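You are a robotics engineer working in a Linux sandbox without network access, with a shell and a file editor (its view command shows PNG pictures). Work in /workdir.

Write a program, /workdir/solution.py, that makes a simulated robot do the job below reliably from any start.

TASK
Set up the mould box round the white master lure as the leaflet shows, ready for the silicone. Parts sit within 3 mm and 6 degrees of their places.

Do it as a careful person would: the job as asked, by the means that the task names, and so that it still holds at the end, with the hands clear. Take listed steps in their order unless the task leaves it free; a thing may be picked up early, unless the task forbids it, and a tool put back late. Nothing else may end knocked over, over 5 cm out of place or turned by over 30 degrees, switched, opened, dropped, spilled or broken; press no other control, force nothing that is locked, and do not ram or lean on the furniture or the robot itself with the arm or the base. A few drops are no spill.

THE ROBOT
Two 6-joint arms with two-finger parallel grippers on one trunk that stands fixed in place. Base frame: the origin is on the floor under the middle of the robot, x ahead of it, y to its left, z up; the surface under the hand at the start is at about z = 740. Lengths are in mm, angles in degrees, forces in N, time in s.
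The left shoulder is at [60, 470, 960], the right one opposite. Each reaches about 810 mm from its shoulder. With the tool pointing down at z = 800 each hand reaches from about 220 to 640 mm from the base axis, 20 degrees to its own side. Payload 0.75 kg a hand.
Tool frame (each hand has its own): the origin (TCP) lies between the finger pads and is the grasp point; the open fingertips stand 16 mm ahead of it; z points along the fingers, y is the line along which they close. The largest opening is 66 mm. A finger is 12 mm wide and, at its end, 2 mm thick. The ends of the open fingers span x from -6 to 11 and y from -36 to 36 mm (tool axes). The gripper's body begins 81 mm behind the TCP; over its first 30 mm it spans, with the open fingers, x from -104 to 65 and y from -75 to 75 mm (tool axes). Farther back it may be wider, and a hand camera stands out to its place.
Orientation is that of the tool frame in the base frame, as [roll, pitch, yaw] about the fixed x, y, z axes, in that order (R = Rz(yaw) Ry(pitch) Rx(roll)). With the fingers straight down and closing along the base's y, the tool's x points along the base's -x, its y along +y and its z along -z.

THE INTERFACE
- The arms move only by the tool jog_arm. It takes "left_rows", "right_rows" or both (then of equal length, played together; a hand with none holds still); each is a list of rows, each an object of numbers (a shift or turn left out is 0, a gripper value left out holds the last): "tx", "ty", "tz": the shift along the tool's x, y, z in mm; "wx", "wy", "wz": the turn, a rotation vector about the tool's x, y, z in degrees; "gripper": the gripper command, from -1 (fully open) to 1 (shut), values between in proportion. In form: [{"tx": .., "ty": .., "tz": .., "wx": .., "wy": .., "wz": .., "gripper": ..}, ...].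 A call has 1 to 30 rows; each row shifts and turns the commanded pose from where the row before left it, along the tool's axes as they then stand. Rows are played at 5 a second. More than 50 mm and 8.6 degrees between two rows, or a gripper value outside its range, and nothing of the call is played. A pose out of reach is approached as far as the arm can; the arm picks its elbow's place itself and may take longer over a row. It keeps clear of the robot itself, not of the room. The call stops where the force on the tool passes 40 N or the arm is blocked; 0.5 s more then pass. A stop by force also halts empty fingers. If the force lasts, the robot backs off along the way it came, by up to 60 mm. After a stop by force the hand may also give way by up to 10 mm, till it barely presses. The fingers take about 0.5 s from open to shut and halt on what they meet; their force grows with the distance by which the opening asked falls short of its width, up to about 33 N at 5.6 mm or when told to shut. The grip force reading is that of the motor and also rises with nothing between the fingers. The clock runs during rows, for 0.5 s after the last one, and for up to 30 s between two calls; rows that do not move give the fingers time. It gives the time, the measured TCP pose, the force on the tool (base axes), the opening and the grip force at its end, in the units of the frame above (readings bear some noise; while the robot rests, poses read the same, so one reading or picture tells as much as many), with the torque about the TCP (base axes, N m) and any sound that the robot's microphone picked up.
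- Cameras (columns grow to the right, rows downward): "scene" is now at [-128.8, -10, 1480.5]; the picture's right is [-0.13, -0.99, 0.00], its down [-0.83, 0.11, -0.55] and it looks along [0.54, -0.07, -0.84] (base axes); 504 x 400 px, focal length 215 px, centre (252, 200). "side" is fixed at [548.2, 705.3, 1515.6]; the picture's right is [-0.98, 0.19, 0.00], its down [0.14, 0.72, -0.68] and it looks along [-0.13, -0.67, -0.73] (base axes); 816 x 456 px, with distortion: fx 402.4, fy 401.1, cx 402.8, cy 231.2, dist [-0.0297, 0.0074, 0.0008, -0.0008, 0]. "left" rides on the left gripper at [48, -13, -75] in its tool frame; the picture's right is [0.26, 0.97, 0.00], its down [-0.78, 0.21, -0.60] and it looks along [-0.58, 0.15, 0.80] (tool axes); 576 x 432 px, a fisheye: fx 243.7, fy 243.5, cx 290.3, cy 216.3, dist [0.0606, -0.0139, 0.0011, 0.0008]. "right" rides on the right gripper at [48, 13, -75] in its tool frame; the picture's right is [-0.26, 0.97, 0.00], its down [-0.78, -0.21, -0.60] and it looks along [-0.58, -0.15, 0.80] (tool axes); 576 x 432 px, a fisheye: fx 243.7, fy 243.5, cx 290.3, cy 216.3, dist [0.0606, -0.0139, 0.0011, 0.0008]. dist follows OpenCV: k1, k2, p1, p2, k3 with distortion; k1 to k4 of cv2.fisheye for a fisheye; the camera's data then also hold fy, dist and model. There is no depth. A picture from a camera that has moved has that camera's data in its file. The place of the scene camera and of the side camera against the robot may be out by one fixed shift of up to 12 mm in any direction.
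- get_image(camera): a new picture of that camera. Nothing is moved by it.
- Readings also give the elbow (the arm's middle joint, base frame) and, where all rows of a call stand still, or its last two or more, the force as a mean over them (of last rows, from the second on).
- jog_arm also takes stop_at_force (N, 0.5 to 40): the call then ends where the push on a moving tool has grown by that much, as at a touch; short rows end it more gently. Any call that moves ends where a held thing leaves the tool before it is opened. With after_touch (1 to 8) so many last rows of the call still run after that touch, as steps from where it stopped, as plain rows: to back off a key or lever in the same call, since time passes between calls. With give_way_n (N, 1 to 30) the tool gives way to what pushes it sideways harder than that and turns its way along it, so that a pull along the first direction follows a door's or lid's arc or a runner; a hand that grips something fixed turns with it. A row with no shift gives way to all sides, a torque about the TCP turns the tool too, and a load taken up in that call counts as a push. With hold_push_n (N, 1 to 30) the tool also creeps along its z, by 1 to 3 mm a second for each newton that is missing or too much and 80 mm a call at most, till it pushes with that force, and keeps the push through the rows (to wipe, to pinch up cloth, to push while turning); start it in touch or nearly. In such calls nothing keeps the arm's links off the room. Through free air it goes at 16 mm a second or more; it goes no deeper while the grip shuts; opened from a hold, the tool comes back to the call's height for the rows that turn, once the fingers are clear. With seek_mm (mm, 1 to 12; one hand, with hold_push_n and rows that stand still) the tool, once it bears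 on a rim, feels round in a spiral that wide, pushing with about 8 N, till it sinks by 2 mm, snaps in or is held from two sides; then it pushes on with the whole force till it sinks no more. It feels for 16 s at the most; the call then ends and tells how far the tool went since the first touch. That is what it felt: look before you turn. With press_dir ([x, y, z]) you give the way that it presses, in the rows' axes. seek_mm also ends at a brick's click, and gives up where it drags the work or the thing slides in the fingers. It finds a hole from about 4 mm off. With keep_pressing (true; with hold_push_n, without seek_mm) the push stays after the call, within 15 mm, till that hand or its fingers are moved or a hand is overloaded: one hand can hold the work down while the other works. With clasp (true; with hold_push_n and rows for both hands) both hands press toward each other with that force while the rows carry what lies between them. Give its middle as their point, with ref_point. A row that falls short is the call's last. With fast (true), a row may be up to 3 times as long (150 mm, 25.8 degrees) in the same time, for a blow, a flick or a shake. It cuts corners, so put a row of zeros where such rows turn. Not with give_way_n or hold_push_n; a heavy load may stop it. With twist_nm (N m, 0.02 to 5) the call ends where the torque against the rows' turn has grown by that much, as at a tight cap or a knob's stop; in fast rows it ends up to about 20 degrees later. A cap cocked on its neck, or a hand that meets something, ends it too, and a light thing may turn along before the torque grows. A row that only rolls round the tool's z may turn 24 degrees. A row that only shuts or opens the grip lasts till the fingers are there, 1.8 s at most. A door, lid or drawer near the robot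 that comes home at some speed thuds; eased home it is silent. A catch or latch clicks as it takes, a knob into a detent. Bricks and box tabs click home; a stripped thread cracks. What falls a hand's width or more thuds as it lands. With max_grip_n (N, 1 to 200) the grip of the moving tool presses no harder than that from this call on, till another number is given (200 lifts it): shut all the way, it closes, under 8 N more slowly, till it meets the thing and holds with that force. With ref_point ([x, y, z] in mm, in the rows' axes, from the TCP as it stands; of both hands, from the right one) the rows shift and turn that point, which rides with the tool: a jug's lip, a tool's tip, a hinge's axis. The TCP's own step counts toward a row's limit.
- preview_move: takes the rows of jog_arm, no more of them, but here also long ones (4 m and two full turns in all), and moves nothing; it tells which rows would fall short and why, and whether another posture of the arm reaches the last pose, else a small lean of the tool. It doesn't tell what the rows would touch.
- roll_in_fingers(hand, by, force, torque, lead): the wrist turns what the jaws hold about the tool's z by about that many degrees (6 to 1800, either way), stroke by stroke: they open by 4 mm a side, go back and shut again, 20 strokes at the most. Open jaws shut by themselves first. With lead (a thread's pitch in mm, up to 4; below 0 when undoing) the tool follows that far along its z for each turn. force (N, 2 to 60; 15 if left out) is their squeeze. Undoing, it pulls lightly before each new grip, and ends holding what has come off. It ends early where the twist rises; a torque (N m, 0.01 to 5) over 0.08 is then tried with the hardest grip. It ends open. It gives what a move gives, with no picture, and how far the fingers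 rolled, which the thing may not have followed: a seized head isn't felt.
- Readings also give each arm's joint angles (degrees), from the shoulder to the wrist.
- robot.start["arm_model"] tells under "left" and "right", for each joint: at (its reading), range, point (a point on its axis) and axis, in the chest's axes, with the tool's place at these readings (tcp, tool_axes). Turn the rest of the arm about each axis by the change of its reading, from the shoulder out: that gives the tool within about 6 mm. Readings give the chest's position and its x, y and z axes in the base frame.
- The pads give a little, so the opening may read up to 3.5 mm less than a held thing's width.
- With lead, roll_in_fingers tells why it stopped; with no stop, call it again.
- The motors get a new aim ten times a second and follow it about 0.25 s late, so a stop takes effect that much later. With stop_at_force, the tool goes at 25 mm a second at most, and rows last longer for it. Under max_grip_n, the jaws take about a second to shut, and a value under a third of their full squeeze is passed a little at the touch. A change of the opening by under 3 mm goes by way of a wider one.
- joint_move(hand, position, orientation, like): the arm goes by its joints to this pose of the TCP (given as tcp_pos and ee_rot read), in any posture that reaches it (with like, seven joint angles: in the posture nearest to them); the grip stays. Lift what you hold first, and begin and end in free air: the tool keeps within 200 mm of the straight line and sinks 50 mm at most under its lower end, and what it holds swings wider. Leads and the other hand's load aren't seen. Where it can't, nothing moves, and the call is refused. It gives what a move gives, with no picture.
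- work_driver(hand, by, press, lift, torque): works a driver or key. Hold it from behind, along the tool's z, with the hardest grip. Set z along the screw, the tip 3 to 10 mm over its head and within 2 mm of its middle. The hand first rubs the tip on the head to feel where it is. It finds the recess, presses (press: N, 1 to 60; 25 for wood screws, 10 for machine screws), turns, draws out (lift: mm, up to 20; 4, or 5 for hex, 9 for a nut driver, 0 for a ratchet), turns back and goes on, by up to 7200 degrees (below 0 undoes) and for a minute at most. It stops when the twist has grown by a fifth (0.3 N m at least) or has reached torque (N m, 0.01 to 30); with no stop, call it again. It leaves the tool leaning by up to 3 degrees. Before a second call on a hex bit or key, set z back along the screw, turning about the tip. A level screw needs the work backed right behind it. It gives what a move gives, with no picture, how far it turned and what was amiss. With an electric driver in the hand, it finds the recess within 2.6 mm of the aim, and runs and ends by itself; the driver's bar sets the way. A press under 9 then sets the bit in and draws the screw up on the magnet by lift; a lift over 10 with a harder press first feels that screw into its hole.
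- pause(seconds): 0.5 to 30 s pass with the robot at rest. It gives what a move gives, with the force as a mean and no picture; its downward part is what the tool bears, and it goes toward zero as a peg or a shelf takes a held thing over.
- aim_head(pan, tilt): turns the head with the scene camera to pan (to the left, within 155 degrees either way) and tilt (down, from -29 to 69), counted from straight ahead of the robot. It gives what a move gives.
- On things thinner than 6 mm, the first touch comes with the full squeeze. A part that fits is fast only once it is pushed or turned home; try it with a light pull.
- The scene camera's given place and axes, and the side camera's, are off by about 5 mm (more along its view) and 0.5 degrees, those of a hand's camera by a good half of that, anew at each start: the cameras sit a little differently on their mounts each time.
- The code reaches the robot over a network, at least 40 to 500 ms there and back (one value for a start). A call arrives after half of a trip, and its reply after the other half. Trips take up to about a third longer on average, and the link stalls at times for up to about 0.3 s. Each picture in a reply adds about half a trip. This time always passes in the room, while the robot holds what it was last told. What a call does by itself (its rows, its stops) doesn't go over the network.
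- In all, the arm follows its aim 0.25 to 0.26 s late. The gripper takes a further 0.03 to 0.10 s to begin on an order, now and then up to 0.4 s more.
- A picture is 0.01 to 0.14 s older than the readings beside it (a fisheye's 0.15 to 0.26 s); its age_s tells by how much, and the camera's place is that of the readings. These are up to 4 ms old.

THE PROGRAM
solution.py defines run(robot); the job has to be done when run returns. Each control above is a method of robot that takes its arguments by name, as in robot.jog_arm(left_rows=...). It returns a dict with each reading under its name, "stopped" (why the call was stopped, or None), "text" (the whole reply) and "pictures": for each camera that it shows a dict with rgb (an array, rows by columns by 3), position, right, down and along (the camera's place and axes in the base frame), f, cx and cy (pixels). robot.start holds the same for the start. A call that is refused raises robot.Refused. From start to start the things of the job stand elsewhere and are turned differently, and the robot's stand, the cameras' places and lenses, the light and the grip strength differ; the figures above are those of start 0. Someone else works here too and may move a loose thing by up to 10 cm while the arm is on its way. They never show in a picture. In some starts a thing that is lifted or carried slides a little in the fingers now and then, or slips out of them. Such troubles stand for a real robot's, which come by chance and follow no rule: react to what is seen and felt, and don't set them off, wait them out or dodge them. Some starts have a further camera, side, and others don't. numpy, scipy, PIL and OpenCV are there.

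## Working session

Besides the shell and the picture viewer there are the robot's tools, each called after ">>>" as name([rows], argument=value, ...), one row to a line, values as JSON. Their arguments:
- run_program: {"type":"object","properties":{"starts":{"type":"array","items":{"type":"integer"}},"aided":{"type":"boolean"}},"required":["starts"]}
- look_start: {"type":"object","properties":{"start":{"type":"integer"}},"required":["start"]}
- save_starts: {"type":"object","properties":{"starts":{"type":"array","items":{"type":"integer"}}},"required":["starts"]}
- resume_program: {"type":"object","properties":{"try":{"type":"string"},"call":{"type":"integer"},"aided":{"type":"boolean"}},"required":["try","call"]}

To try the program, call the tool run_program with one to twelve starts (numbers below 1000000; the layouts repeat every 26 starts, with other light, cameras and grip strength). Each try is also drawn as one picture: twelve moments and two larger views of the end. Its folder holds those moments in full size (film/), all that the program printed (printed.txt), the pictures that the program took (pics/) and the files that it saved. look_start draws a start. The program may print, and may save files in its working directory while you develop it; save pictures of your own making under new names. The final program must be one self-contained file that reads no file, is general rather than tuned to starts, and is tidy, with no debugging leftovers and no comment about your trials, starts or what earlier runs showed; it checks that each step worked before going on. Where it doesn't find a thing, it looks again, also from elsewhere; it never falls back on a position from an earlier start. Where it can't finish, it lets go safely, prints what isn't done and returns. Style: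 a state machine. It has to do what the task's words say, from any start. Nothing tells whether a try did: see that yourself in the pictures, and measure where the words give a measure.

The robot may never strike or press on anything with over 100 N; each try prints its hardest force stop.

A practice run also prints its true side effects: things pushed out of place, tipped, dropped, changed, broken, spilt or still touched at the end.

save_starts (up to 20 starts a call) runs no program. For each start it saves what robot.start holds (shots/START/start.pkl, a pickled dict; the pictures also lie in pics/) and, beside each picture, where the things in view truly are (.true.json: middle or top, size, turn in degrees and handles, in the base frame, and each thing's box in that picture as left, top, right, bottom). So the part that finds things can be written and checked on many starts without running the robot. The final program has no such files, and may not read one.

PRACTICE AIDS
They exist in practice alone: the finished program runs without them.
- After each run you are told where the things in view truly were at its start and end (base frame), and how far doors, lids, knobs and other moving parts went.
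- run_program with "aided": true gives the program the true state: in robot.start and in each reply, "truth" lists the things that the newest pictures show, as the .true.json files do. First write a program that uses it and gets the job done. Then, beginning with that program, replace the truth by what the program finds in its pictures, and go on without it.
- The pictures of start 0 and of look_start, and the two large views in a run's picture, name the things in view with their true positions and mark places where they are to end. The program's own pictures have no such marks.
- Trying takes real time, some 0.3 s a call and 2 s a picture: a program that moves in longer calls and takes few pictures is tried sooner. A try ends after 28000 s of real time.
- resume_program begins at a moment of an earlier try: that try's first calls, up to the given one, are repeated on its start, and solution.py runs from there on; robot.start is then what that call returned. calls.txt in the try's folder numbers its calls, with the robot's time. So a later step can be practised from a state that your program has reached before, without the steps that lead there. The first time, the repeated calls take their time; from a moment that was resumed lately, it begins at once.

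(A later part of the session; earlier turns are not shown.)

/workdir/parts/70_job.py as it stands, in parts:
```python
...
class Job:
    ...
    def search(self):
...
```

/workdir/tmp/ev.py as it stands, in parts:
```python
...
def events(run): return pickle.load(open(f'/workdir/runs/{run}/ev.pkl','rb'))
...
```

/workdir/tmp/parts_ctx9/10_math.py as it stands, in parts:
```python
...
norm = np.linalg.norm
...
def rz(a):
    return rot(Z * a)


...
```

```bash
cd /workdir; grep -n "CHOOSE long wall" runs/019_start50/log.txt | tail -1; grep -v "hover" runs/019_start50/log.txt | awk '/CHOOSE long wall/{n++} n>=2' | cut -c1-210 | head -75
```

```text
209: 835.7 c516 CHOOSE long wall [ 570.2 -355.1  777.0] -> [ 0.0 32.0] r tilt0 o21[-60   0  10]   cpu 122
 835.7 c516 CHOOSE long wall [ 570.2 -355.1  777.0] -> [ 0.0 32.0] r tilt0 o21[-60   0  10]   cpu 122
 841.7 c519 APPROACH GRASP p148 0.94/243 [ 570.7 -354.0  776.9] [572.0, -356.0, 777.0]
 851.7 c528 GRASP p150 hold [ 0.4  0.2  0.4 -0.7  0.4  0.1] 0.77/69 0.89,0.89, o4.0 F 33.3
 855.8 c530   obs p151 [-0.8  1.0 63.4  0.7 -0.9  0.1] 0.84/380 hold [ 1.0  0.2  0.3 -0.8 -0.1  0.4] 0.95/70 0.94,0.94, o4.0 TRUE [ 0.0  1.9 63.8] t1
 857.5 c532   obs p152 [-0.3  0.3 61.5  0.5 -0.5  0.1] 0.83/360 hold [ 0.9  0.2  0.3 -0.7 -0.4  0.3] 0.93/71 0.93,0.92, o4.0 TRUE [ 1.0  0.9 60.8] t0
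 859.1 c533     feed [ 3.6 -0.4 62.5 -0.0 -3.9  0.0] F [16.8, 16.2, -0.5] o 4.0 32.7
 860.5 c534     feed [ 2.8 -0.4 51.5  0.1 -3.8  0.0] F [3.7, 3.2, 3.8] o 4.0 33.7
 861.6 c535     feed [-4.5 -0.7 51.1  0.1 -3.8 -0.0] F [15.0, 14.9, -1.0] o 4.0 32.6
 863.0 c536     feed [-3.5 -0.1 44.2  0.2 -0.2  0.1] F [-15.2, -14.6, -1.5] o 4.0 33.2
 864.0 c537     feed [ 0.6  0.3 42.0  0.1 -0.1  0.2] F [-16.5, -14.9, -2.6] o 4.0 32.6
 865.1 c539     look p153 hold [ 1.0  0.2  0.3 -0.6 -0.1  0.4] 0.95/70 0.93,0.91, o4.0 [ 1.8 -0.2 41.2 -0.1 -0.1  0.2] TRUE [ 3.0  1.9 40.8] t0
 865.1 c539     sink  [ 1.8  1.6 41.2  0.0 -0.2  0.2] F [15.6, 14.1, 0.1]
 865.1 c540   obs p154 [ 2.4  1.6 40.8 -0.2 -0.1  0.1] 0.82/352 hold [ 1.0  0.2  0.3 -0.6  0.0  0.4] 0.95/70 0.94,0.94, o4.0 TRUE [ 3.0  1.9 40.8] t0
 867.4 c541     feed [ 1.4  1.5 62.5  0.1 -0.4  0.1] F [10.8, 10.6, -2.2] o 4.0 32.7
 868.5 c542     feed [ 3.5 -1.6 63.0  0.3 -3.6 -0.1] F [17.6, 15.8, -0.8] o 4.0 32.5
 869.7 c543     feed [ 4.7 -1.7 58.9  0.0 -4.4 -0.1] F [15.8, 12.9, -0.4] o 4.0 33.5
 870.9 c544     feed [ 4.3 -0.7 52.1 -0.1 -4.1 -0.1] F [4.0, 2.6, 2.6] o 4.0 32.8
 872.0 c545     feed [-4.5 -1.0 52.5  0.1 -3.7 -0.1] F [16.3, 13.6, -1.2] o 4.0 33.1
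 873.2 c546     feed [-4.7 -0.1 42.2  0.1  0.2  0.0] F [-15.8, -13.8, -1.9] o 4.0 32.8
 874.1 c547     feed [-0.8  0.4 39.8  0.1  0.2  0.0] F [-15.6, -14.9, -1.5] o 4.0 32.8
 875.3 c549     look p155 hold [ 0.8  0.1  0.2 -0.5  0.1  0.4] 0.93/64 0.92,0.93, o4.0 [ 0.1  0.1 38.8 -0.0  0.1 -0.0] TRUE [ 1.0 -0.1 38.8] t0
 876.9 c551     look p156 hold [ 0.7  0.1  0.2 -0.5  0.1  0.4] 0.95/56 0.95,0.97, o4.0 [-0.7  0.2 25.1  0.0  0.2 -0.0] TRUE [ 0.0 -0.1 24.8] t1
 878.3 c553     look p157 hold [ 0.7  0.1  0.2 -0.5 -0.0  0.4] 0.98/52 0.98,0.98, o4.0 [-0.5  1.2 16.6 -0.0  0.1 -0.1] TRUE [-1.0 -0.1 16.8] t1
 879.7 c555     look p158 hold [ 0.8  0.1  0.2 -0.5 -0.0  0.4] 0.98/49 0.99,0.98, o4.0 [ 0.2  1.2  9.7 -0.0  0.0  0.2] TRUE [0.0 0.9 9.8] t0
 881.1 c556     sink  [ 0.8  1.0  0.3  0.1 -0.2  0.3] F [11.5, 13.1, 12.0]
 881.1 c557   obs p159 [ 1.0  0.6  0.3 -0.3 -0.2  0.2] 0.76/319 hold [ 0.7 -0.0  0.2  0.0  0.1  0.5] 1.00/30 1.00,1.00, o4.0 TRUE [1.0 1.9 0.8] t0
 885.9 c560   judge long wall True 0.95/177 [ 0.2  0.5  0.5 -0.6  0.6  0.3] [0.7 1.9] 0.80/491 TRUE [1.0 0.9 0.8] t0
 885.9 c560 CHECK long wall CHOOSE p160 0.95/177 TRUE [1.0 0.9 0.8] t0
 885.9 c560 CHOOSE short wall [ 503.4 -406.8  777.0] -> [103.0   0.0] r tilt-25 o21[16  0 10]  PASS cpu 128
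 892.8 c563 APPROACH GRASP p161 1.00/72 [ 504.0 -406.4  777.2] [505.0, -408.0, 777.0]
 902.3 c572 GRASP p163 hold [ 0.5  0.1 -0.9 -0.3  0.3  0.1] 0.90/75 0.88,0.88, o4.0 F 33.4
 908.0 c573 CARRY HAND_OVER r tilt-26 o19[16  0  9] [364.8 -94.0 903.8] l tilt50 o19[ 0  0 15]
 908.0 c574     look p164 hold [ 17.0   0.2   1.1  -0.3 -54.8   0.7] 0.91/75 0.91,0.95, o4.0
 930.5 c589     look p167 hold [ 0.5  0.2 -0.4 -0.1 -0.3 -0.4] 0.93/68 0.93,0.93, o4.0
 930.5 c589 HAND_OVER CARRY p167
 933.4 c590 CARRY SETBACK the place is out of reach p167
 935.4 c592 RECOVER CARRY p167
 935.4 c592 CARRY SETBACK the place is out of reach p167
 937.2 c594 RECOVER CARRY p167
 937.2 c594 CARRY SETBACK the place is out of reach p167
 939.0 c596 RECOVER CARRY p167
 942.8 c597 CARRY SET_DOWN l tilt30 o15[ 1  0 15] [390.5 -82.9 765.0] 
 942.8 c598     look p168 hold [ 1.0  0.2 -0.5 -0.2 -0.8  0.0] 0.91/67 0.93,0.97, o4.0
 949.6 c603 SET_DOWN CHECK p168
 949.6 c604 CHECK short wall CHOOSE p169 0.96/83 TRUE [-0.8  1.3  0.2] t0
 969.0 c611   judge lure False 1.00/161 [-2.6 -3.4  0.3 -1.8  1.0  1.5] [5.0 2.2] 0.82/500 TRUE [-2.1 -3.0 -0.1] t0
 969.0 c611 INSPECT CHOOSE p171
 969.0 c612   judge lure False 1.00/85 [-2.2 -3.3 -0.2 -1.3  0.4  1.6] [4.6 1.1] 0.82/500 TRUE [-2.1 -3.0 -0.1] t0
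 975.6 c614   judge lure False 1.00/91 [-3.1 -3.6 -0.0 -0.0  0.8  0.7] [5.0 0.4] 0.82/500 TRUE [-2.1 -3.0 -0.1] t0
 975.6 c614 CHECK lure ALIGN p173 1.00/91 TRUE [-2.1 -3.0 -0.1] t0
 975.6 c614 ALIGN CHECK p173
 975.6 c615   judge lure False 1.00/91 [-3.0 -3.6  0.0 -0.0  0.8  0.7] [5.0 0.5] 0.83/500 TRUE [-2.1 -3.0 -0.1] t0
 978.3 c617   judge lure False 0.99/92 [-3.1 -3.7  0.0  0.2  1.2  0.4] [5.0 0.5] 0.84/500 TRUE [-2.1 -3.0 -0.1] t0
 978.3 c617 CHECK SETBACK the lure does not sit in its place p175
 980.5 c619 RECOVER CHOOSE p175
 993.8 c624 INSPECT CHOOSE p177
 993.8 c624 CHOOSE SETBACK no way was found to move the lure p177
1002.9 c626 RECOVER CHOOSE p177
1015.4 c631 INSPECT CHOOSE p179
1040.6 c639 SEARCH CHOOSE p182
1040.6 c639 CHOOSE SETBACK no way was found to move the lure p182
1051.4 c641 RECOVER CHOOSE p182
1065.1 c646 INSPECT CHOOSE p184
1088.0 c654 SEARCH CHOOSE p187
1088.0 c654 CHOOSE SETBACK no way was found to move the lure p187
1099.9 c656 RECOVER CHOOSE p187
1115.4 c662 INSPECT CHOOSE p189
1136.4 c670 SEARCH CHOOSE p192
1136.4 c670 CHOOSE SETBACK no way was found to move the lure p192
1147.5 c672 RECOVER CHOOSE p192
1175.5 c681 INSPECT CHOOSE p194
1201.7 c689 SEARCH CHOOSE p197
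1201.7 c689 CHOOSE SETBACK no way was found to move the lure p197
1213.6 c691 RECOVER CHOOSE p197
1229.9 c696 INSPECT CHOOSE p199
```

View /workdir/runs/019_start50/film.png

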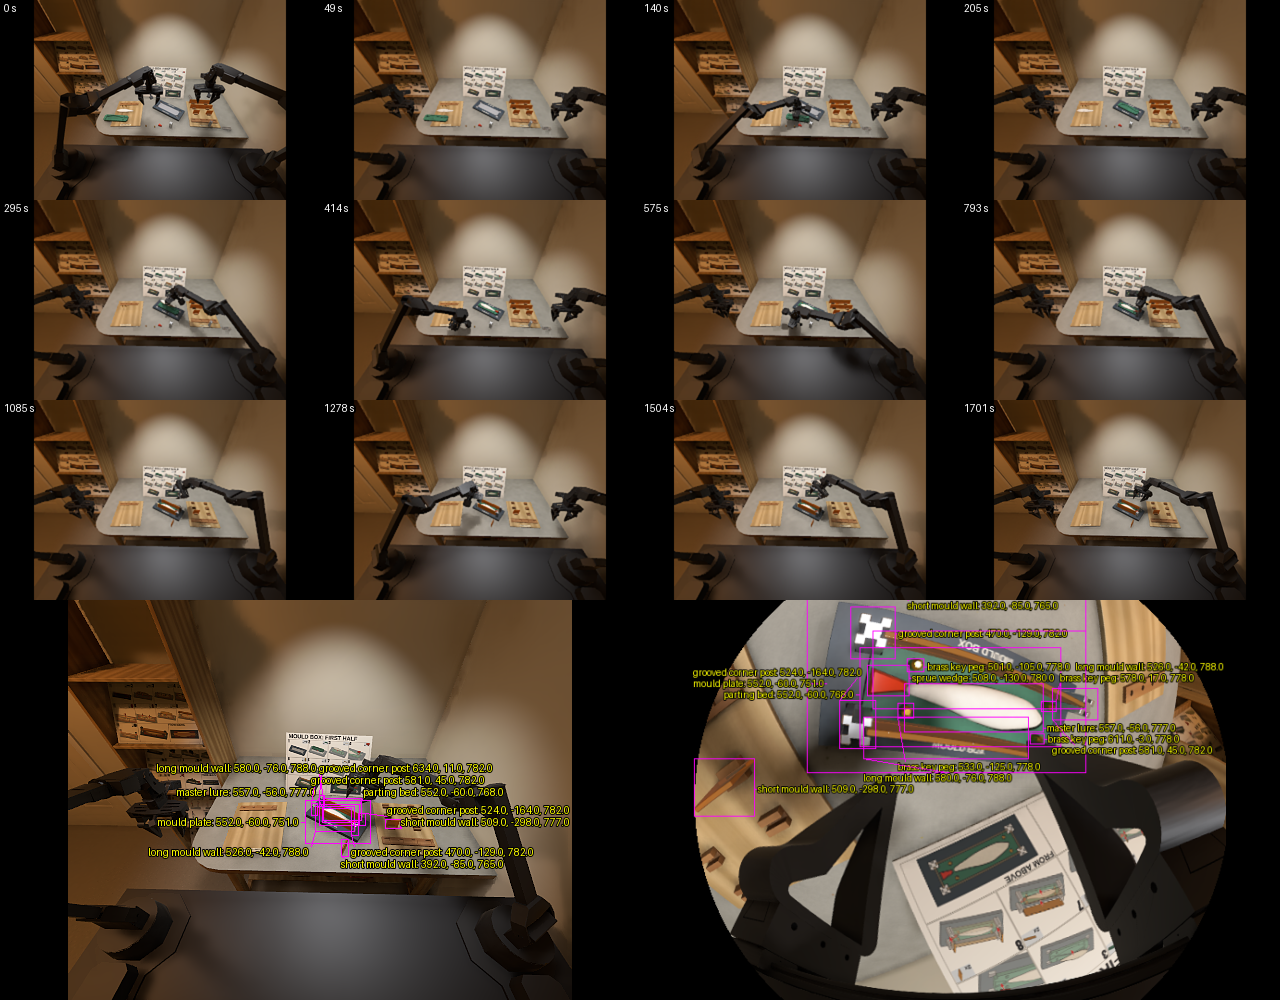

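```bash
cd /workdir/tmp; cat tr.py; cat > tr2.py <<'E'
"""lure against bed, whenever it changes"""
from ev import *
for run in sys.argv[1:]:
    last=None; out=[]
    for e in events(run):
        if e[0]=='view':
            t={x['name']:x for x in e[-1]}
            if 'master lure' in t and 'parting bed' in t:
                l,b=t['master lure'],t['parting bed']; d=rz(-b['yaw'])@(np.array(l['centre'])-b['centre'])
                if norm(d)<20 and d[2]<10.5 and (last is None or abs(d[0]-last)>1.3): out.append('p%d %.1f'%(e[1],d[0]+9.5)); last=d[0]
    print(run,*out,sep=' | ')
E
python3 tr2.py $(ls ../runs | grep -E "^01[5789]")
```

```text
"""tr.py RUN name from to : truth of a part in the true plate frame per picture"""
import pickle,sys,numpy as np
np.set_printoptions(suppress=True,precision=1)
ev=pickle.load(open('/workdir/runs/%s/ev.pkl'%sys.argv[1],'rb')); last=None
for e in ev:
    if e[0]=='view' and int(sys.argv[3])<=e[1]<=int(sys.argv[4]):
        b=[t for t in e[-1] if t['name']=='mould plate']; s=''
        for t in e[-1]:
            if sys.argv[2] in t['name'] and b:
                a=np.radians(b[0]['yaw']); d=np.array(t['centre'])-b[0]['centre']
                s+=' %s rel %s yaw %d t%d;'%(t['centre'],np.array([d[0]*np.cos(a)+d[1]*np.sin(a),-d[0]*np.sin(a)+d[1]*np.cos(a),d[2]]),t['yaw']-b[0]['yaw'],t['tilt'])
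        if s and s!=last: print('p%d'%e[1],s); last=s
015_start1 | p43 0.5
015_start11 | p52 2.4
015_start13 | p34 -0.0
015_start16 | p29 0.5
015_start17 | p34 2.8 | p63 4.2
015_start18 | p34 1.0
015_start22 | p40 0.9
015_start24 | p40 1.2
017_start11 | p45 0.3
017_start16 | p34 0.5
017_start17
017_start22
017_start24 | p41 1.6 | p53 0.1
017_start3 | p40 0.0
017_start6 | p40 2.8 | p43 1.3
017_start9 | p30 -1.8 | p58 -0.4
018_start11 | p45 0.2
018_start16 | p38 1.5
018_start18 | p36 -1.2 | p76 0.7
018_start22 | p49 -0.3
018_start24 | p59 -3.2 | p62 -5.7
018_start3 | p49 0.0
018_start44 | p35 -0.7 | p95 1.4
018_start6 | p39 -0.3
019_start15 | p41 0.7
019_start19 | p35 0.4
019_start37
019_start42 | p31 -0.5 | p65 1.5
019_start48 | p42 -0.4
019_start50 | p50 -2.1 | p76 3.4
019_start7 | p52 -0.6 | p72 1.5
019_start70 | p43 -1.2 | p92 0.7
```

```bash
cd /workdir; p() { awk -v a="p$2 " '/CHOOSE/{if(!f)buf=""} {buf=buf $0 "\n"} index($0,a){f=1} f&&/CHECK/{printf "%s",buf; exit}' runs/$1/log.txt | grep -v hover | cut -c1-200; }; p 019_start50 76; p 019_start7 72; p 019_start42 65;  p 018_start44 95; cd tmp; python3 tr.py 019_start50 lure 50 80; python3 ev.py 019_start50 72 73 74 75 76 77 r=110 plain=True
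```

```text
 466.1 c259 CHECK peg CHOOSE p76 1.00/30 TRUE [-0.7 -0.6  0.0] t0
 480.7 c242 CHECK peg CHOOSE p72 1.00/38 TRUE [ 2.2 -0.1  0.0] t0
 386.1 c193 CHOOSE peg [566.7 398.4 759.5] -> [ 66.2 -19.0] l tilt10 o24[0 0 2]   cpu 72
 392.9 c196 APPROACH GRASP p59 0.80/49 [566.6 398.8 759.5] [567.0, 398.0, 759.0]
 404.3 c205 GRASP p61 hold [ 0.6  0.1  0.0 -0.2  0.2  0.0] 0.70/20 0.91,0.84, o7.5 F 30.0
 409.3 c207   obs p62 [-0.6 -3.6 44.5 -0.7  0.8 -0.0] 0.91/456 hold [ 0.4  0.1 -0.0 -0.2 -0.1  0.0] 0.85/20 0.92,0.96, o7.5 TRUE [-2.4 -2.9 46.0] t1
 411.4 c209   obs p63 [-0.1  0.6 16.3  0.2  0.2  0.0] 0.96/408 hold [ 0.5  0.1 -0.0 -0.1 -0.0  0.0] 0.92/21 0.92,0.92, o7.5 TRUE [-1.4  1.1 18.0] t1
 419.1 c213     sink  [ 1.4 -0.7  7.8 -0.2 -0.1 -0.0] F [6.3, -6.8, 0.4]
 419.1 c214   obs p64 [ 1.0 -0.2  7.6  0.0  0.2  0.0] 0.94/382 hold [ 0.9  0.1 -0.0 -0.2  0.3  0.0] 0.73/12 0.73,0.94, o7.5 TRUE [-0.4  0.1  9.0] t1
 427.8 c219     sink  [ 0.2 -1.1 -0.2 -0.3 -0.2 -0.0] F [0.5, -2.0, 2.8]
 427.8 c220   obs p65 [ 0.2 -0.9 -0.5 -0.5 -0.0 -0.0] 0.91/381 hold [ 0.6  0.1 -0.0  0.0  0.3  0.0] 0.80/10 0.94,0.87, o7.5 TRUE [-1.4 -0.9  1.0] t1
 432.1 c223   judge peg True 0.63/37 [-0.1 -0.3 -0.0  0.0 -0.0 -0.0] [0.3 0.0] 0.93/420 TRUE [-1.4 -0.9  0.0] t0
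 432.1 c223 CHECK peg CHOOSE p66 0.63/37 TRUE [-1.4 -0.9  0.0] t0
 623.4 c318 CHECK peg CHOOSE p95 0.82/29 TRUE [0.2 0.3 0.0] t0
p50  [561.0, -51.0, 777.0] rel [12.4 -2.6 26. ] yaw -179 t2;
p75  [561.0, -52.0, 777.0] rel [11.6 -3.2 26. ] yaw -178 t1;
p76  [557.0, -56.0, 778.0] rel [ 6.1 -2.  27. ] yaw -178 t1;
```

View /workdir/tmp/a.png

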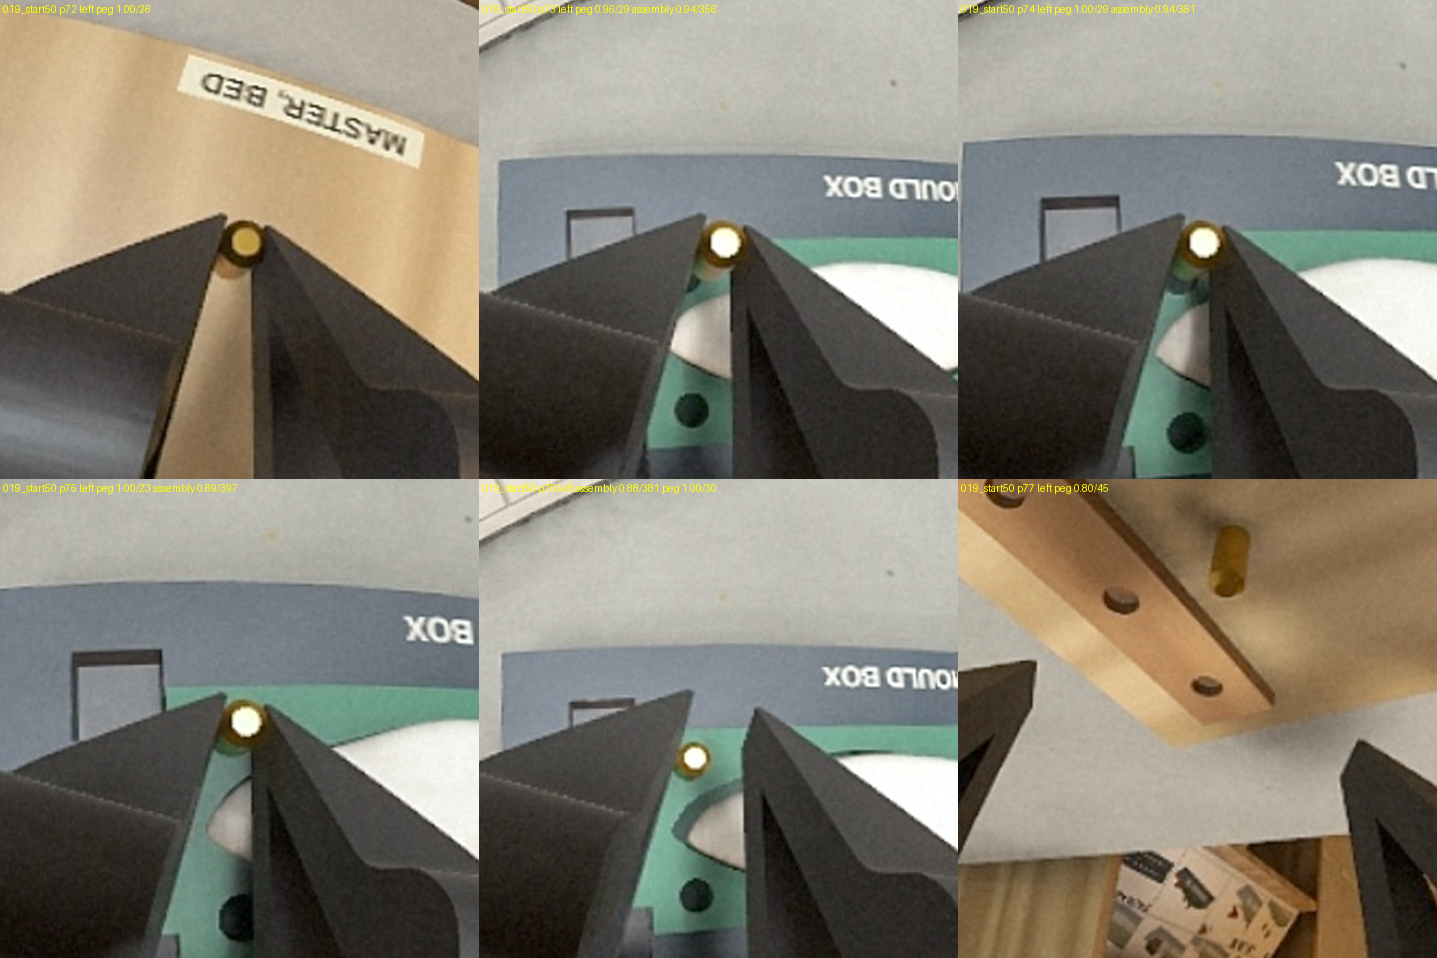

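```bash
cd /workdir; cat tmp/p1.py; echo == 48; awk '/CHOOSE/{if(!f)buf=""} {buf=buf $0 "\n"} /SETBACK/{printf "%s",buf; exit}' runs/019_start48/log.txt | cut -c1-200; echo == 7; grep -B6 -A8 "GRASP SETBACK" runs/019_start7/log.txt | cut -c1-330; grep -c SLID runs/019_*/log.txt
```

```text
from off import *
import json
from scipy.spatial.transform import Rotation
def truth(s):
    T={}
    for c in ['side','scene','left','right']:
        for t in json.load(open(f'/workdir/shots/{s}/pics/000_{c}.true.json'))['things']: T[(t['name'],tuple(t['centre']))]=t
    return list(T.values())
KN={'parting bed':'bed','master lure':'lure','sprue wedge':'wedge','brass key peg':'peg','grooved corner post':'post','long mould wall':'long wall','short mould wall':'short wall'}
def tpose(t): return pose(rz(t['yaw'])@(ry(90) if t['tilt']>60 else np.eye(3)),t['centre'])
def scene_of(s):
    T=truth(s); sc=Scene(); pl=[t for t in T if t['name']=='mould plate'][0]
    if os.path.exists('fix%d.pkl'%s):
        F=pickle.load(open('fix%d.pkl'%s,'rb')); sc.fixtures|={n:(dict(LANDMARKS,room=ROOM,leaflet=LEAFLET)[n],F[n][1]) for n in F}
    else:
        L=[t for t in T if 'long' in t['name']]; L.sort(key=lambda t:t['centre'][0]); y=L[0]['yaw']+90
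        sc.fixtures|={'room':(ROOM,shift(247,-720,740)),'walls board':(WALLS_BOARD,pose(rz(y),(*L[0]['centre'][:2],749))@shift(-50,0,0))}
    sc.fixtures['plate']=(PLATE,pose(rz(pl['yaw']),(*pl['centre'][:2],TABLE+PLATE_TOP)))
    sc.parts=[Part(KN[t['name']],tpose(t)) for t in T if t['name'] in KN]
    return sc
def desc(x):
    d=apply(x.grip,TIP); return '%s%d@%d'%(x.arm.hand[0],angle(x.grip[:3,2],-Z)*np.sign(-x.grip[0,2]+1e-9),d[0])+('s%.0f'%norm(x.askew) if x.askew.any() else '')
def carry_out(sc,arms,e):
    """follows an errand as the job would; returns a description"""
    part,place,stop=e.part,e.place,e.take; txt=desc(stop); passed=e.passed
    if e.spot is not None: part.pose=e.spot; return txt+'v',False
    around=Obstacles(sc.things([part]))
    for _ in range(3):
        direct=not passed and Station(part.kind,sc.seats(place),[stop.arm],around,LEAVING,stop).cheapest()
        if direct: part.pose=direct.pose; part.place,place.part=place,part; return txt,True
        other=[a for a in arms if a is not stop.arm][0]
        cost,_,give,take=plan_hand_over(sc,part,[(0,stop)],other,Station(part.kind,sc.seats(place),arms,around,LEAVING))
        if not give: break
        stop.arm.joints=stop.arm.joints_for(give.tool); stop.arm.part,stop.arm.hold,stop.arm.opening=part,inv(give.grip),give.width; other.joints=other.home.copy(); other.opening=take.opening
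        try: route(sc.things([part])+stop.arm.things(),other,other.joints_for(drawn_back(other,take.tool)[1]))
        except Setback: txt+=' NOROUTE'
        stop.arm.part=None; stop.arm.joints=stop.arm.joints_for(drawn_back(stop.arm,give.tool)[1]); stop.arm.opening=give.opening
        other.joints=other.joints_for(take.tool); other.part,other.hold=part,inv(take.grip)
        try: route(sc.things([part])+other.things(),stop.arm,stop.arm.home)
        except Setback: txt+=' NOHOME'
        other.part=None
        stop,passed=take,False; txt+='>%s(%.0f)'%(desc(take),cost)
    part.pose=sc.seats(place)[0]; part.place,place.part=place,part; return txt+' STUCK',True
if __name__=='__main__':
  st=pickle.load(open('/workdir/shots/0/start.pkl','rb')); arms=[Arm(Fake(st),h) for h in HANDS]
  for s in map(int,sys.argv[1:]):
    sc=scene_of(s); txt=[]; t0=time.time()
    for places in sc.steps:
        k=places[0].kind; w=[]
        while any(p.part is None for p in places):
            loose=[p for p in sc.parts if p.kind is k and not p.place]; free=[p for p in places if p.part is None]
            e=plan(sc,arms,loose,free) or plan_clearing(sc,arms,loose[0])
            if e is None or len(w)>12: w.append('NONE'); loose[0].pose=sc.seats(free[0])[0]; loose[0].place,free[0].part=free[0],loose[0]; continue
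            d,done=carry_out(sc,arms,e); w.append(('CLEAR-' if not e.place else '')+(d if k.wall else d[0]+'v'*(not done)+'>'*d.count('>')))
        txt.append(k.name[:4]+' '+' '.join(w))
    print(s,'%.0fs'%(time.time()-t0),' | '.join(txt),flush=True)
== 48
 618.9 c319 CHOOSE peg [ 370.2 -146.5  743.3] -> [ 66.2 -19.0] r tilt-46 o24[-2  0  2]   cpu 117
 631.8 c322 APPROACH GRASP p89 0.90/45 [ 371.3 -149.0  741.8] [370.0, -149.0, 745.0]
 642.2 c331 GRASP p91 hold [-0.7 -0.1  1.9  0.1 -0.1 -0.0] 0.64/23 0.66,0.67, o7.2 F 33.0
 647.8 c333   obs p92 [ 1.0 -1.2 43.5 -0.5  0.4 -0.0] 0.87/239 hold [-0.7 -0.1  1.9  0.1 -0.1 -0.0] 0.83/23 0.82,0.80, o7.2 TRUE [ 0.8 -5.6 45.0] t0
 649.8 c335   obs p93 [-0.5 -0.4 18.5 -0.7 -0.4 -0.0] 0.81/245 hold [-0.6 -0.2  1.7  0.1 -0.0 -0.1] 0.97/22 0.98,0.98, o7.2 TRUE [-1.2 -4.6 20.0] t1
 655.7 c338     hover [-0.0  0.7 13.0  0.1 -0.3  0.0]
 656.8 c339     sink  [ 0.5  0.5  7.4 -0.0 -0.1 -0.0] F [-11.3, -6.2, 6.1]
 656.8 c340   obs p94 [-0.2  0.2  7.2 -0.3 -0.2 -0.0] 0.90/195 hold [-0.5  0.0  1.7  0.0  0.2 -0.0] 0.68/12 0.73,0.89, o7.2 TRUE [-1.2 -4.6  8.0] t1
 662.9 c343     hover [-0.9 -1.2 11.1  0.0  0.1  0.0]
 664.0 c344     sink  [-0.1  0.4  7.3  0.2  0.1  0.0] F [-10.5, -6.5, 4.8]
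 664.0 c345   obs p95 [-0.2  0.2  7.3  0.2 -0.3  0.0] 0.87/190 hold [-0.5 -0.0  1.7  0.0  0.2 -0.0] 0.76/13 0.76,0.79, o7.2 TRUE [-1.2 -4.6  9.0] t1
 666.4 c346     hover [-0.7  0.2 11.8 -0.3 -0.1 -0.0]
 667.5 c347     sink  [ 1.4  0.9  7.3  0.5 -0.0  0.0] F [-6.9, -3.8, 4.5]
 667.5 c348   obs p96 [ 1.1  0.2  7.4  0.6 -0.1  0.0] 0.82/207 hold [-0.5 -0.0  1.7  0.0  0.2 -0.0] 0.76/13 0.97,0.81, o7.2 TRUE [ 0.8 -3.6  9.0] t1
 669.9 c349     hover [ 0.5  0.3 12.1  0.2  0.2  0.0]
 671.2 c350     sink  [ 1.1  0.8  7.3  0.4 -0.2  0.0] F [0.9, 0.1, 4.8]
 671.2 c351   obs p97 [ 2.2  1.1  7.4  0.3 -0.6  0.0] 0.87/203 hold [-0.5 -0.0  1.7  0.0  0.3 -0.0] 0.88/13 0.88,0.87, o7.2 TRUE [ 1.8 -3.6  8.0] t1
 673.6 c352     hover [-0.7 -0.5 10.0 -0.1 -0.0 -0.0]
 674.7 c353     sink  [ 0.0  0.4  7.2  0.1 -0.2  0.0] F [-9.7, -6.4, 5.2]
 674.7 c354   obs p98 [ 0.1  0.3  7.4  0.1 -0.3  0.0] 0.83/190 hold [-0.5 -0.0  1.7  0.0  0.2 -0.0] 0.76/13 0.95,0.98, o7.2 TRUE [-0.2 -4.6  8.0] t1
 680.8 c357     hover [-0.3 -0.1 11.1  0.3  0.2  0.0]
 681.9 c358     sink  [ 0.9 -0.4  7.2  0.1 -0.1  0.0] F [-9.1, -5.9, 5.9]
 681.9 c359   obs p99 [ 1.1 -0.4  7.3  0.1 -0.4  0.0] 0.85/191 hold [-0.5 -0.0  1.7  0.0  0.2 -0.0] 0.76/13 0.89,0.98, o7.5 TRUE [ 0.8 -4.6  8.0] t1
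 684.3 c360     hover [ 0.6  0.7 10.5 -0.2  0.2 -0.0]
 685.6 c361     sink  [ 2.0  1.1  7.2  0.1 -0.2  0.0] F [1.9, 0.3, 4.6]
 685.6 c362   obs p100 [ 2.1  0.7  7.3  0.0 -0.4 -0.0] 0.83/191 hold [-0.4 -0.1  1.7  0.1  0.3 -0.0] 0.88/14 0.89,0.88, o7.5 TRUE [ 0.8 -3.6  8.0] t1
 689.8 c364     hover [-1.2 -0.7 11.3 -0.1  0.1 -0.0]
 690.9 c365     sink  [ 0.2  0.1  7.2  0.2 -0.3  0.0] F [-5.6, -2.7, 4.2]
 690.9 c366   obs p101 [ 0.1 -0.1  7.4  0.2 -0.5  0.0] 0.86/195 hold [-0.5 -0.0  1.7  0.0  0.2 -0.0] 0.73/15 0.90,0.98, o7.5 TRUE [-1.2 -4.6  8.0] t1
 695.2 c368     hover [ 1.7 -0.2 11.2  0.1 -0.0  0.0]
 696.2 c369     sink  [ 2.3  0.7  6.9  0.3 -0.1  0.0] F [-10.2, -5.5, 4.6]
 696.2 c370   obs p102 [ 2.0  0.5  7.4  0.3 -0.4  0.0] 0.80/187 hold [-0.4 -0.1  1.7  0.1  0.3 -0.0] 0.88/14 0.98,0.92, o7.5 TRUE [ 0.8 -4.6  9.0] t0
 700.6 c372     hover [-1.6  0.4 11.2 -0.2  0.2 -0.0]
 701.6 c373     sink  [-0.8  1.5  7.0  0.2 -0.2  0.0] F [-5.0, -2.7, 5.2]
 701.6 c374   obs p103 [-1.1  1.2  7.4  0.2 -0.4  0.0] 0.81/190 hold [-0.5 -0.1  1.7  0.0  0.2 -0.0] 0.78/13 0.89,0.89, o7.5 TRUE [-2.2 -3.6  8.0] t1
 701.6 c374 SEAT SETBACK the peg would not go into its place p103
== 7
 199.7 c93     tuck [ 4.7 -0.9  0.3  0.2  0.2  0.7] F [13.2, 11.9, -0.1] o 58.0 3.7
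 202.9 c96   judge bed True 0.95/371 [0.5 0.3 0.1 0.1 0.4 0.0] [0.7 0.5] 0.99/207 TRUE [1.0 0.0 0.0] t0
 202.9 c96 CHECK bed CHOOSE p32 0.95/371 TRUE [ 0.7 -0.2  0.0] t0
 202.9 c96 CHOOSE lure [295.7  82.3 750.3] -> [-9.5  2.0] l tilt12 o53[-25   0  -4] SPOT [336.0  35.4 748.1]  cpu 54
 213.8 c99 APPROACH GRASP p33 0.91/157 [296.6  81.5 750.0] [297.0, 82.0, 750.0]
 224.4 c107    ! jog_arm stopped in row 6 (left hand): the held thing left the tool; the commanded pose is now the measured one left joints allow a turn about the tool's z of: [130.0, -220.0] / stopped in row 6 (left hand): the held thing left the tool; the commanded pose is now the measured one
 224.4 c107 GRASP SETBACK the hand was stopped p34
 229.4 c110 RECOVER CHOOSE p34
 245.4 c115 INSPECT CHOOSE p36
 267.9 c123 SEARCH CHOOSE p39
 267.9 c123 CHOOSE lure [298.8  73.3 748.2] -> [-9.5  2.0] l tilt-2 o53[-25   0  -4] SPOT [340.9  44.2 748.1]  cpu 64
 278.8 c125 APPROACH GRASP p40 0.99/157 [299.3  72.9 748.1] [300.0, 74.0, 749.0]
 289.7 c134 GRASP p42 hold [-0.7  0.5 -1.0  0.2  0.1  0.1] 0.92/138 0.91,0.91, o34.5 F 26.3
 294.6 c135 CARRY SET_DOWN l tilt0 o47[-26   0  -5] [340.9  44.2 748.1] 
 294.6 c136     look p43 hold [-0.4  0.1 -1.5  0.0 -0.3 -0.1] 0.88/139 0.90,0.90, o34.5
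runs/019_start15/log.txt:3
runs/019_start19/log.txt:3
runs/019_start37/log.txt:0
runs/019_start42/log.txt:2
runs/019_start48/log.txt:3
runs/019_start50/log.txt:2
runs/019_start7/log.txt:1
runs/019_start70/log.txt:5
```

```bash
cd /workdir; python3 - <<'E'
import re,glob,collections,numpy as np
D=collections.defaultdict(list)
for f in sorted(glob.glob('runs/01[789]_*/log.txt')):
    for l in open(f):
        m=re.search(r'CHOOSE ((?:long |short )?\w+) \[',l)
        if m: k=m[1]
        m=re.search(r'APPROACH GRASP p\d+ \S+ \[(.*?)\] \[(.*?)\]',l)
        if m:
            a=np.array(m[1].split(),float); t=np.array(m[2].split(','),float)
            if np.linalg.norm(a-t)<15: D[k+(' lying' if (k=='peg' and (t[2]<746 or 752<t[2]<755)) or (k=='post' and t[2]<762) else '')].append(a[2]-t[2])
np.set_printoptions(precision=1,suppress=True,linewidth=200)
for k,v in D.items(): print(k,len(v),np.percentile(v,[0,10,50,90,100]), np.round(v,1) if k=='peg lying' else '')
E
grep -h "SLID" runs/019_*/log.txt | cut -c1-200; grep -h "sink" runs/019_*/log.txt | wc -l;  grep -h "CHECK" runs/019_*/log.txt | wc -l
```

```text
bed 40 [-1.  -0.4  0.1  0.5  0.9] 
lure 42 [-10.6  -0.9   0.1   1.3   5. ] 
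wedge 31 [-4.6 -1.9 -0.5  0.3  1.6] 
peg lying 17 [-3.2 -1.4  0.   1.3  2.4] [ 0.7 -0.3  2.3  0.6  0.4  2.4  0.1 -0.1 -1.7 -1.2  0.5 -0.8 -1.1 -3.2  0.1  0.  -0.7]
peg 91 [-8.6 -0.1  0.4  0.6  4.2] 
post lying 23 [-1.1 -1.  -0.2  0.5  3.2] 
post 58 [-1.4 -0.6 -0.2  0.1  0.3] 
long wall 33 [-0.2 -0.1  0.   0.2  9.1] 
short wall 32 [-1.7 -0.1  0.1  0.3  4.2] 
 315.6 c146 GRASP p45 hold [-2.5  0.2  2.1  0.2  1.3  0.9] 0.60/101 0.79,0.80, SLID o16.4 F 32.6
 392.2 c189 GRASP p57 hold [-1.3  0.4  0.2  0.0 -0.0  0.0] 0.75/26 1.00,1.00, SLID o7.4 F 32.8
1014.6 c566   obs p159 [ 1.3  1.5  1.6  0.0 -0.9  0.4] 0.66/500 hold [-0.3  0.1 -2.5  0.3  0.0  0.4] 0.53/15 0.90,0.82,0.99,0.86,0.49,0.50, SLID o3.8 TRUE [-0.8  1.2  0.8] t1
 286.0 c124 GRASP p39 hold [ 1.1  0.2 -1.7  0.1  0.7 -0.6] 0.68/102 0.83,0.86, SLID o17.2 F 33.0
 515.2 c243     look p70 hold [-2.3  0.2 -3.3 -0.0 -4.4 -0.0] 0.60/21 0.73,0.90, SLID o7.4
 588.4 c286 GRASP p81 hold [-0.6  0.1  1.7 -0.2 -4.0  0.0] 0.58/26 0.69,0.88, SLID o7.4 F 32.8
 266.8 c129 GRASP p40 hold [-0.0  0.4  2.5  0.1  1.4 -0.9] 0.61/102 0.77,0.75, SLID o15.5 F 30.1
 901.5 c536   obs p158 [ 0.6  0.2  1.8 -0.2  0.0 -0.3] 0.86/435 hold [-0.1  0.0 -3.4  0.0  0.1  0.1] 0.54/13 0.96,0.96,0.93,0.95,0.21,0.29, SLID o3.9 TRUE [ 0.3 -0.0  0.8] t0
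 468.5 c243 GRASP p68 hold [  3.0   0.2  -2.5  -0.0 -22.8   0.1] 0.54/34 0.69,0.71,0.70,0.86,0.48,0.84, SLID o7.2 F 32.8
1174.0 c682 GRASP p189 hold [-0.7 -0.0 11.8  1.3 -1.9 -0.0] 0.48/72 0.90,0.92,0.91,0.97,0.68,0.79, SLID o3.9 F 33.0
1354.7 c789     look p221 hold [ 6.1  0.1  1.5 -0.1 -0.7  0.5] 0.66/41 0.85,0.99, SLID o3.9 [-3.1 -0.2 25.5  0.2 -0.5  0.3] TRUE [ 1.7  0.4 27.8] t6
 483.5 c271 GRASP p79 hold [-2.7  0.4  1.0  0.1 -0.1 -0.0] 0.69/28 0.91,0.90, SLID o7.6 F 33.4
 580.5 c333   obs p96 [ 3.4  0.5 43.5  0.6 -0.3  0.0] 0.95/373 hold [ 0.0 -0.3  0.6  0.3 -0.3 -0.1] 0.75/24 1.00,1.00, SLID o7.6 TRUE [-31.9  21.0   0.0] t0
 379.8 c186 GRASP p56 hold [-2.8  0.1  2.6  0.3  1.6 -0.2] 0.69/83 0.91,0.91, SLID o27.0 F 25.8
 332.1 c151 GRASP p47 hold [0.4 0.1 2.3 0.1 1.7 0.0] 0.72/84 0.90,0.92, SLID o26.9 F 33.3
 455.4 c209   obs p62 [  1.9  -2.6  -0.8 -42.7 -25.0   0.1] 0.99/146 hold [-2.1 -0.3  2.9 -0.0 49.3  0.0] 0.27/20 0.35,0.45,0.42,0.49,0.71,0.45, SLID o7.4 TRUE [ 0.2 -0.3  0.0] t179
 516.8 c232     look p69 hold [ 2.0  0.1 -0.2  0.0 12.9 -0.0] 0.54/14 0.62,0.92,0.99,0.70,0.47,0.68, SLID o7.2
 560.9 c251 GRASP p73 hold [-0.8 -0.1  1.7  0.0 -0.2 -0.0] 0.43/30 0.62,0.78,0.64,0.82,0.59,0.82, SLID o7.4 F 32.8
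 575.3 c258   obs p76 [-0.6  0.7  4.5  7.7  4.4  0.1] 0.88/194 hold [ 1.9  0.0  2.7 -0.1  8.6  0.0] 0.61/17 0.74,1.00, SLID o7.2 TRUE [-1.8  1.7  8.0] t0
188
185
```

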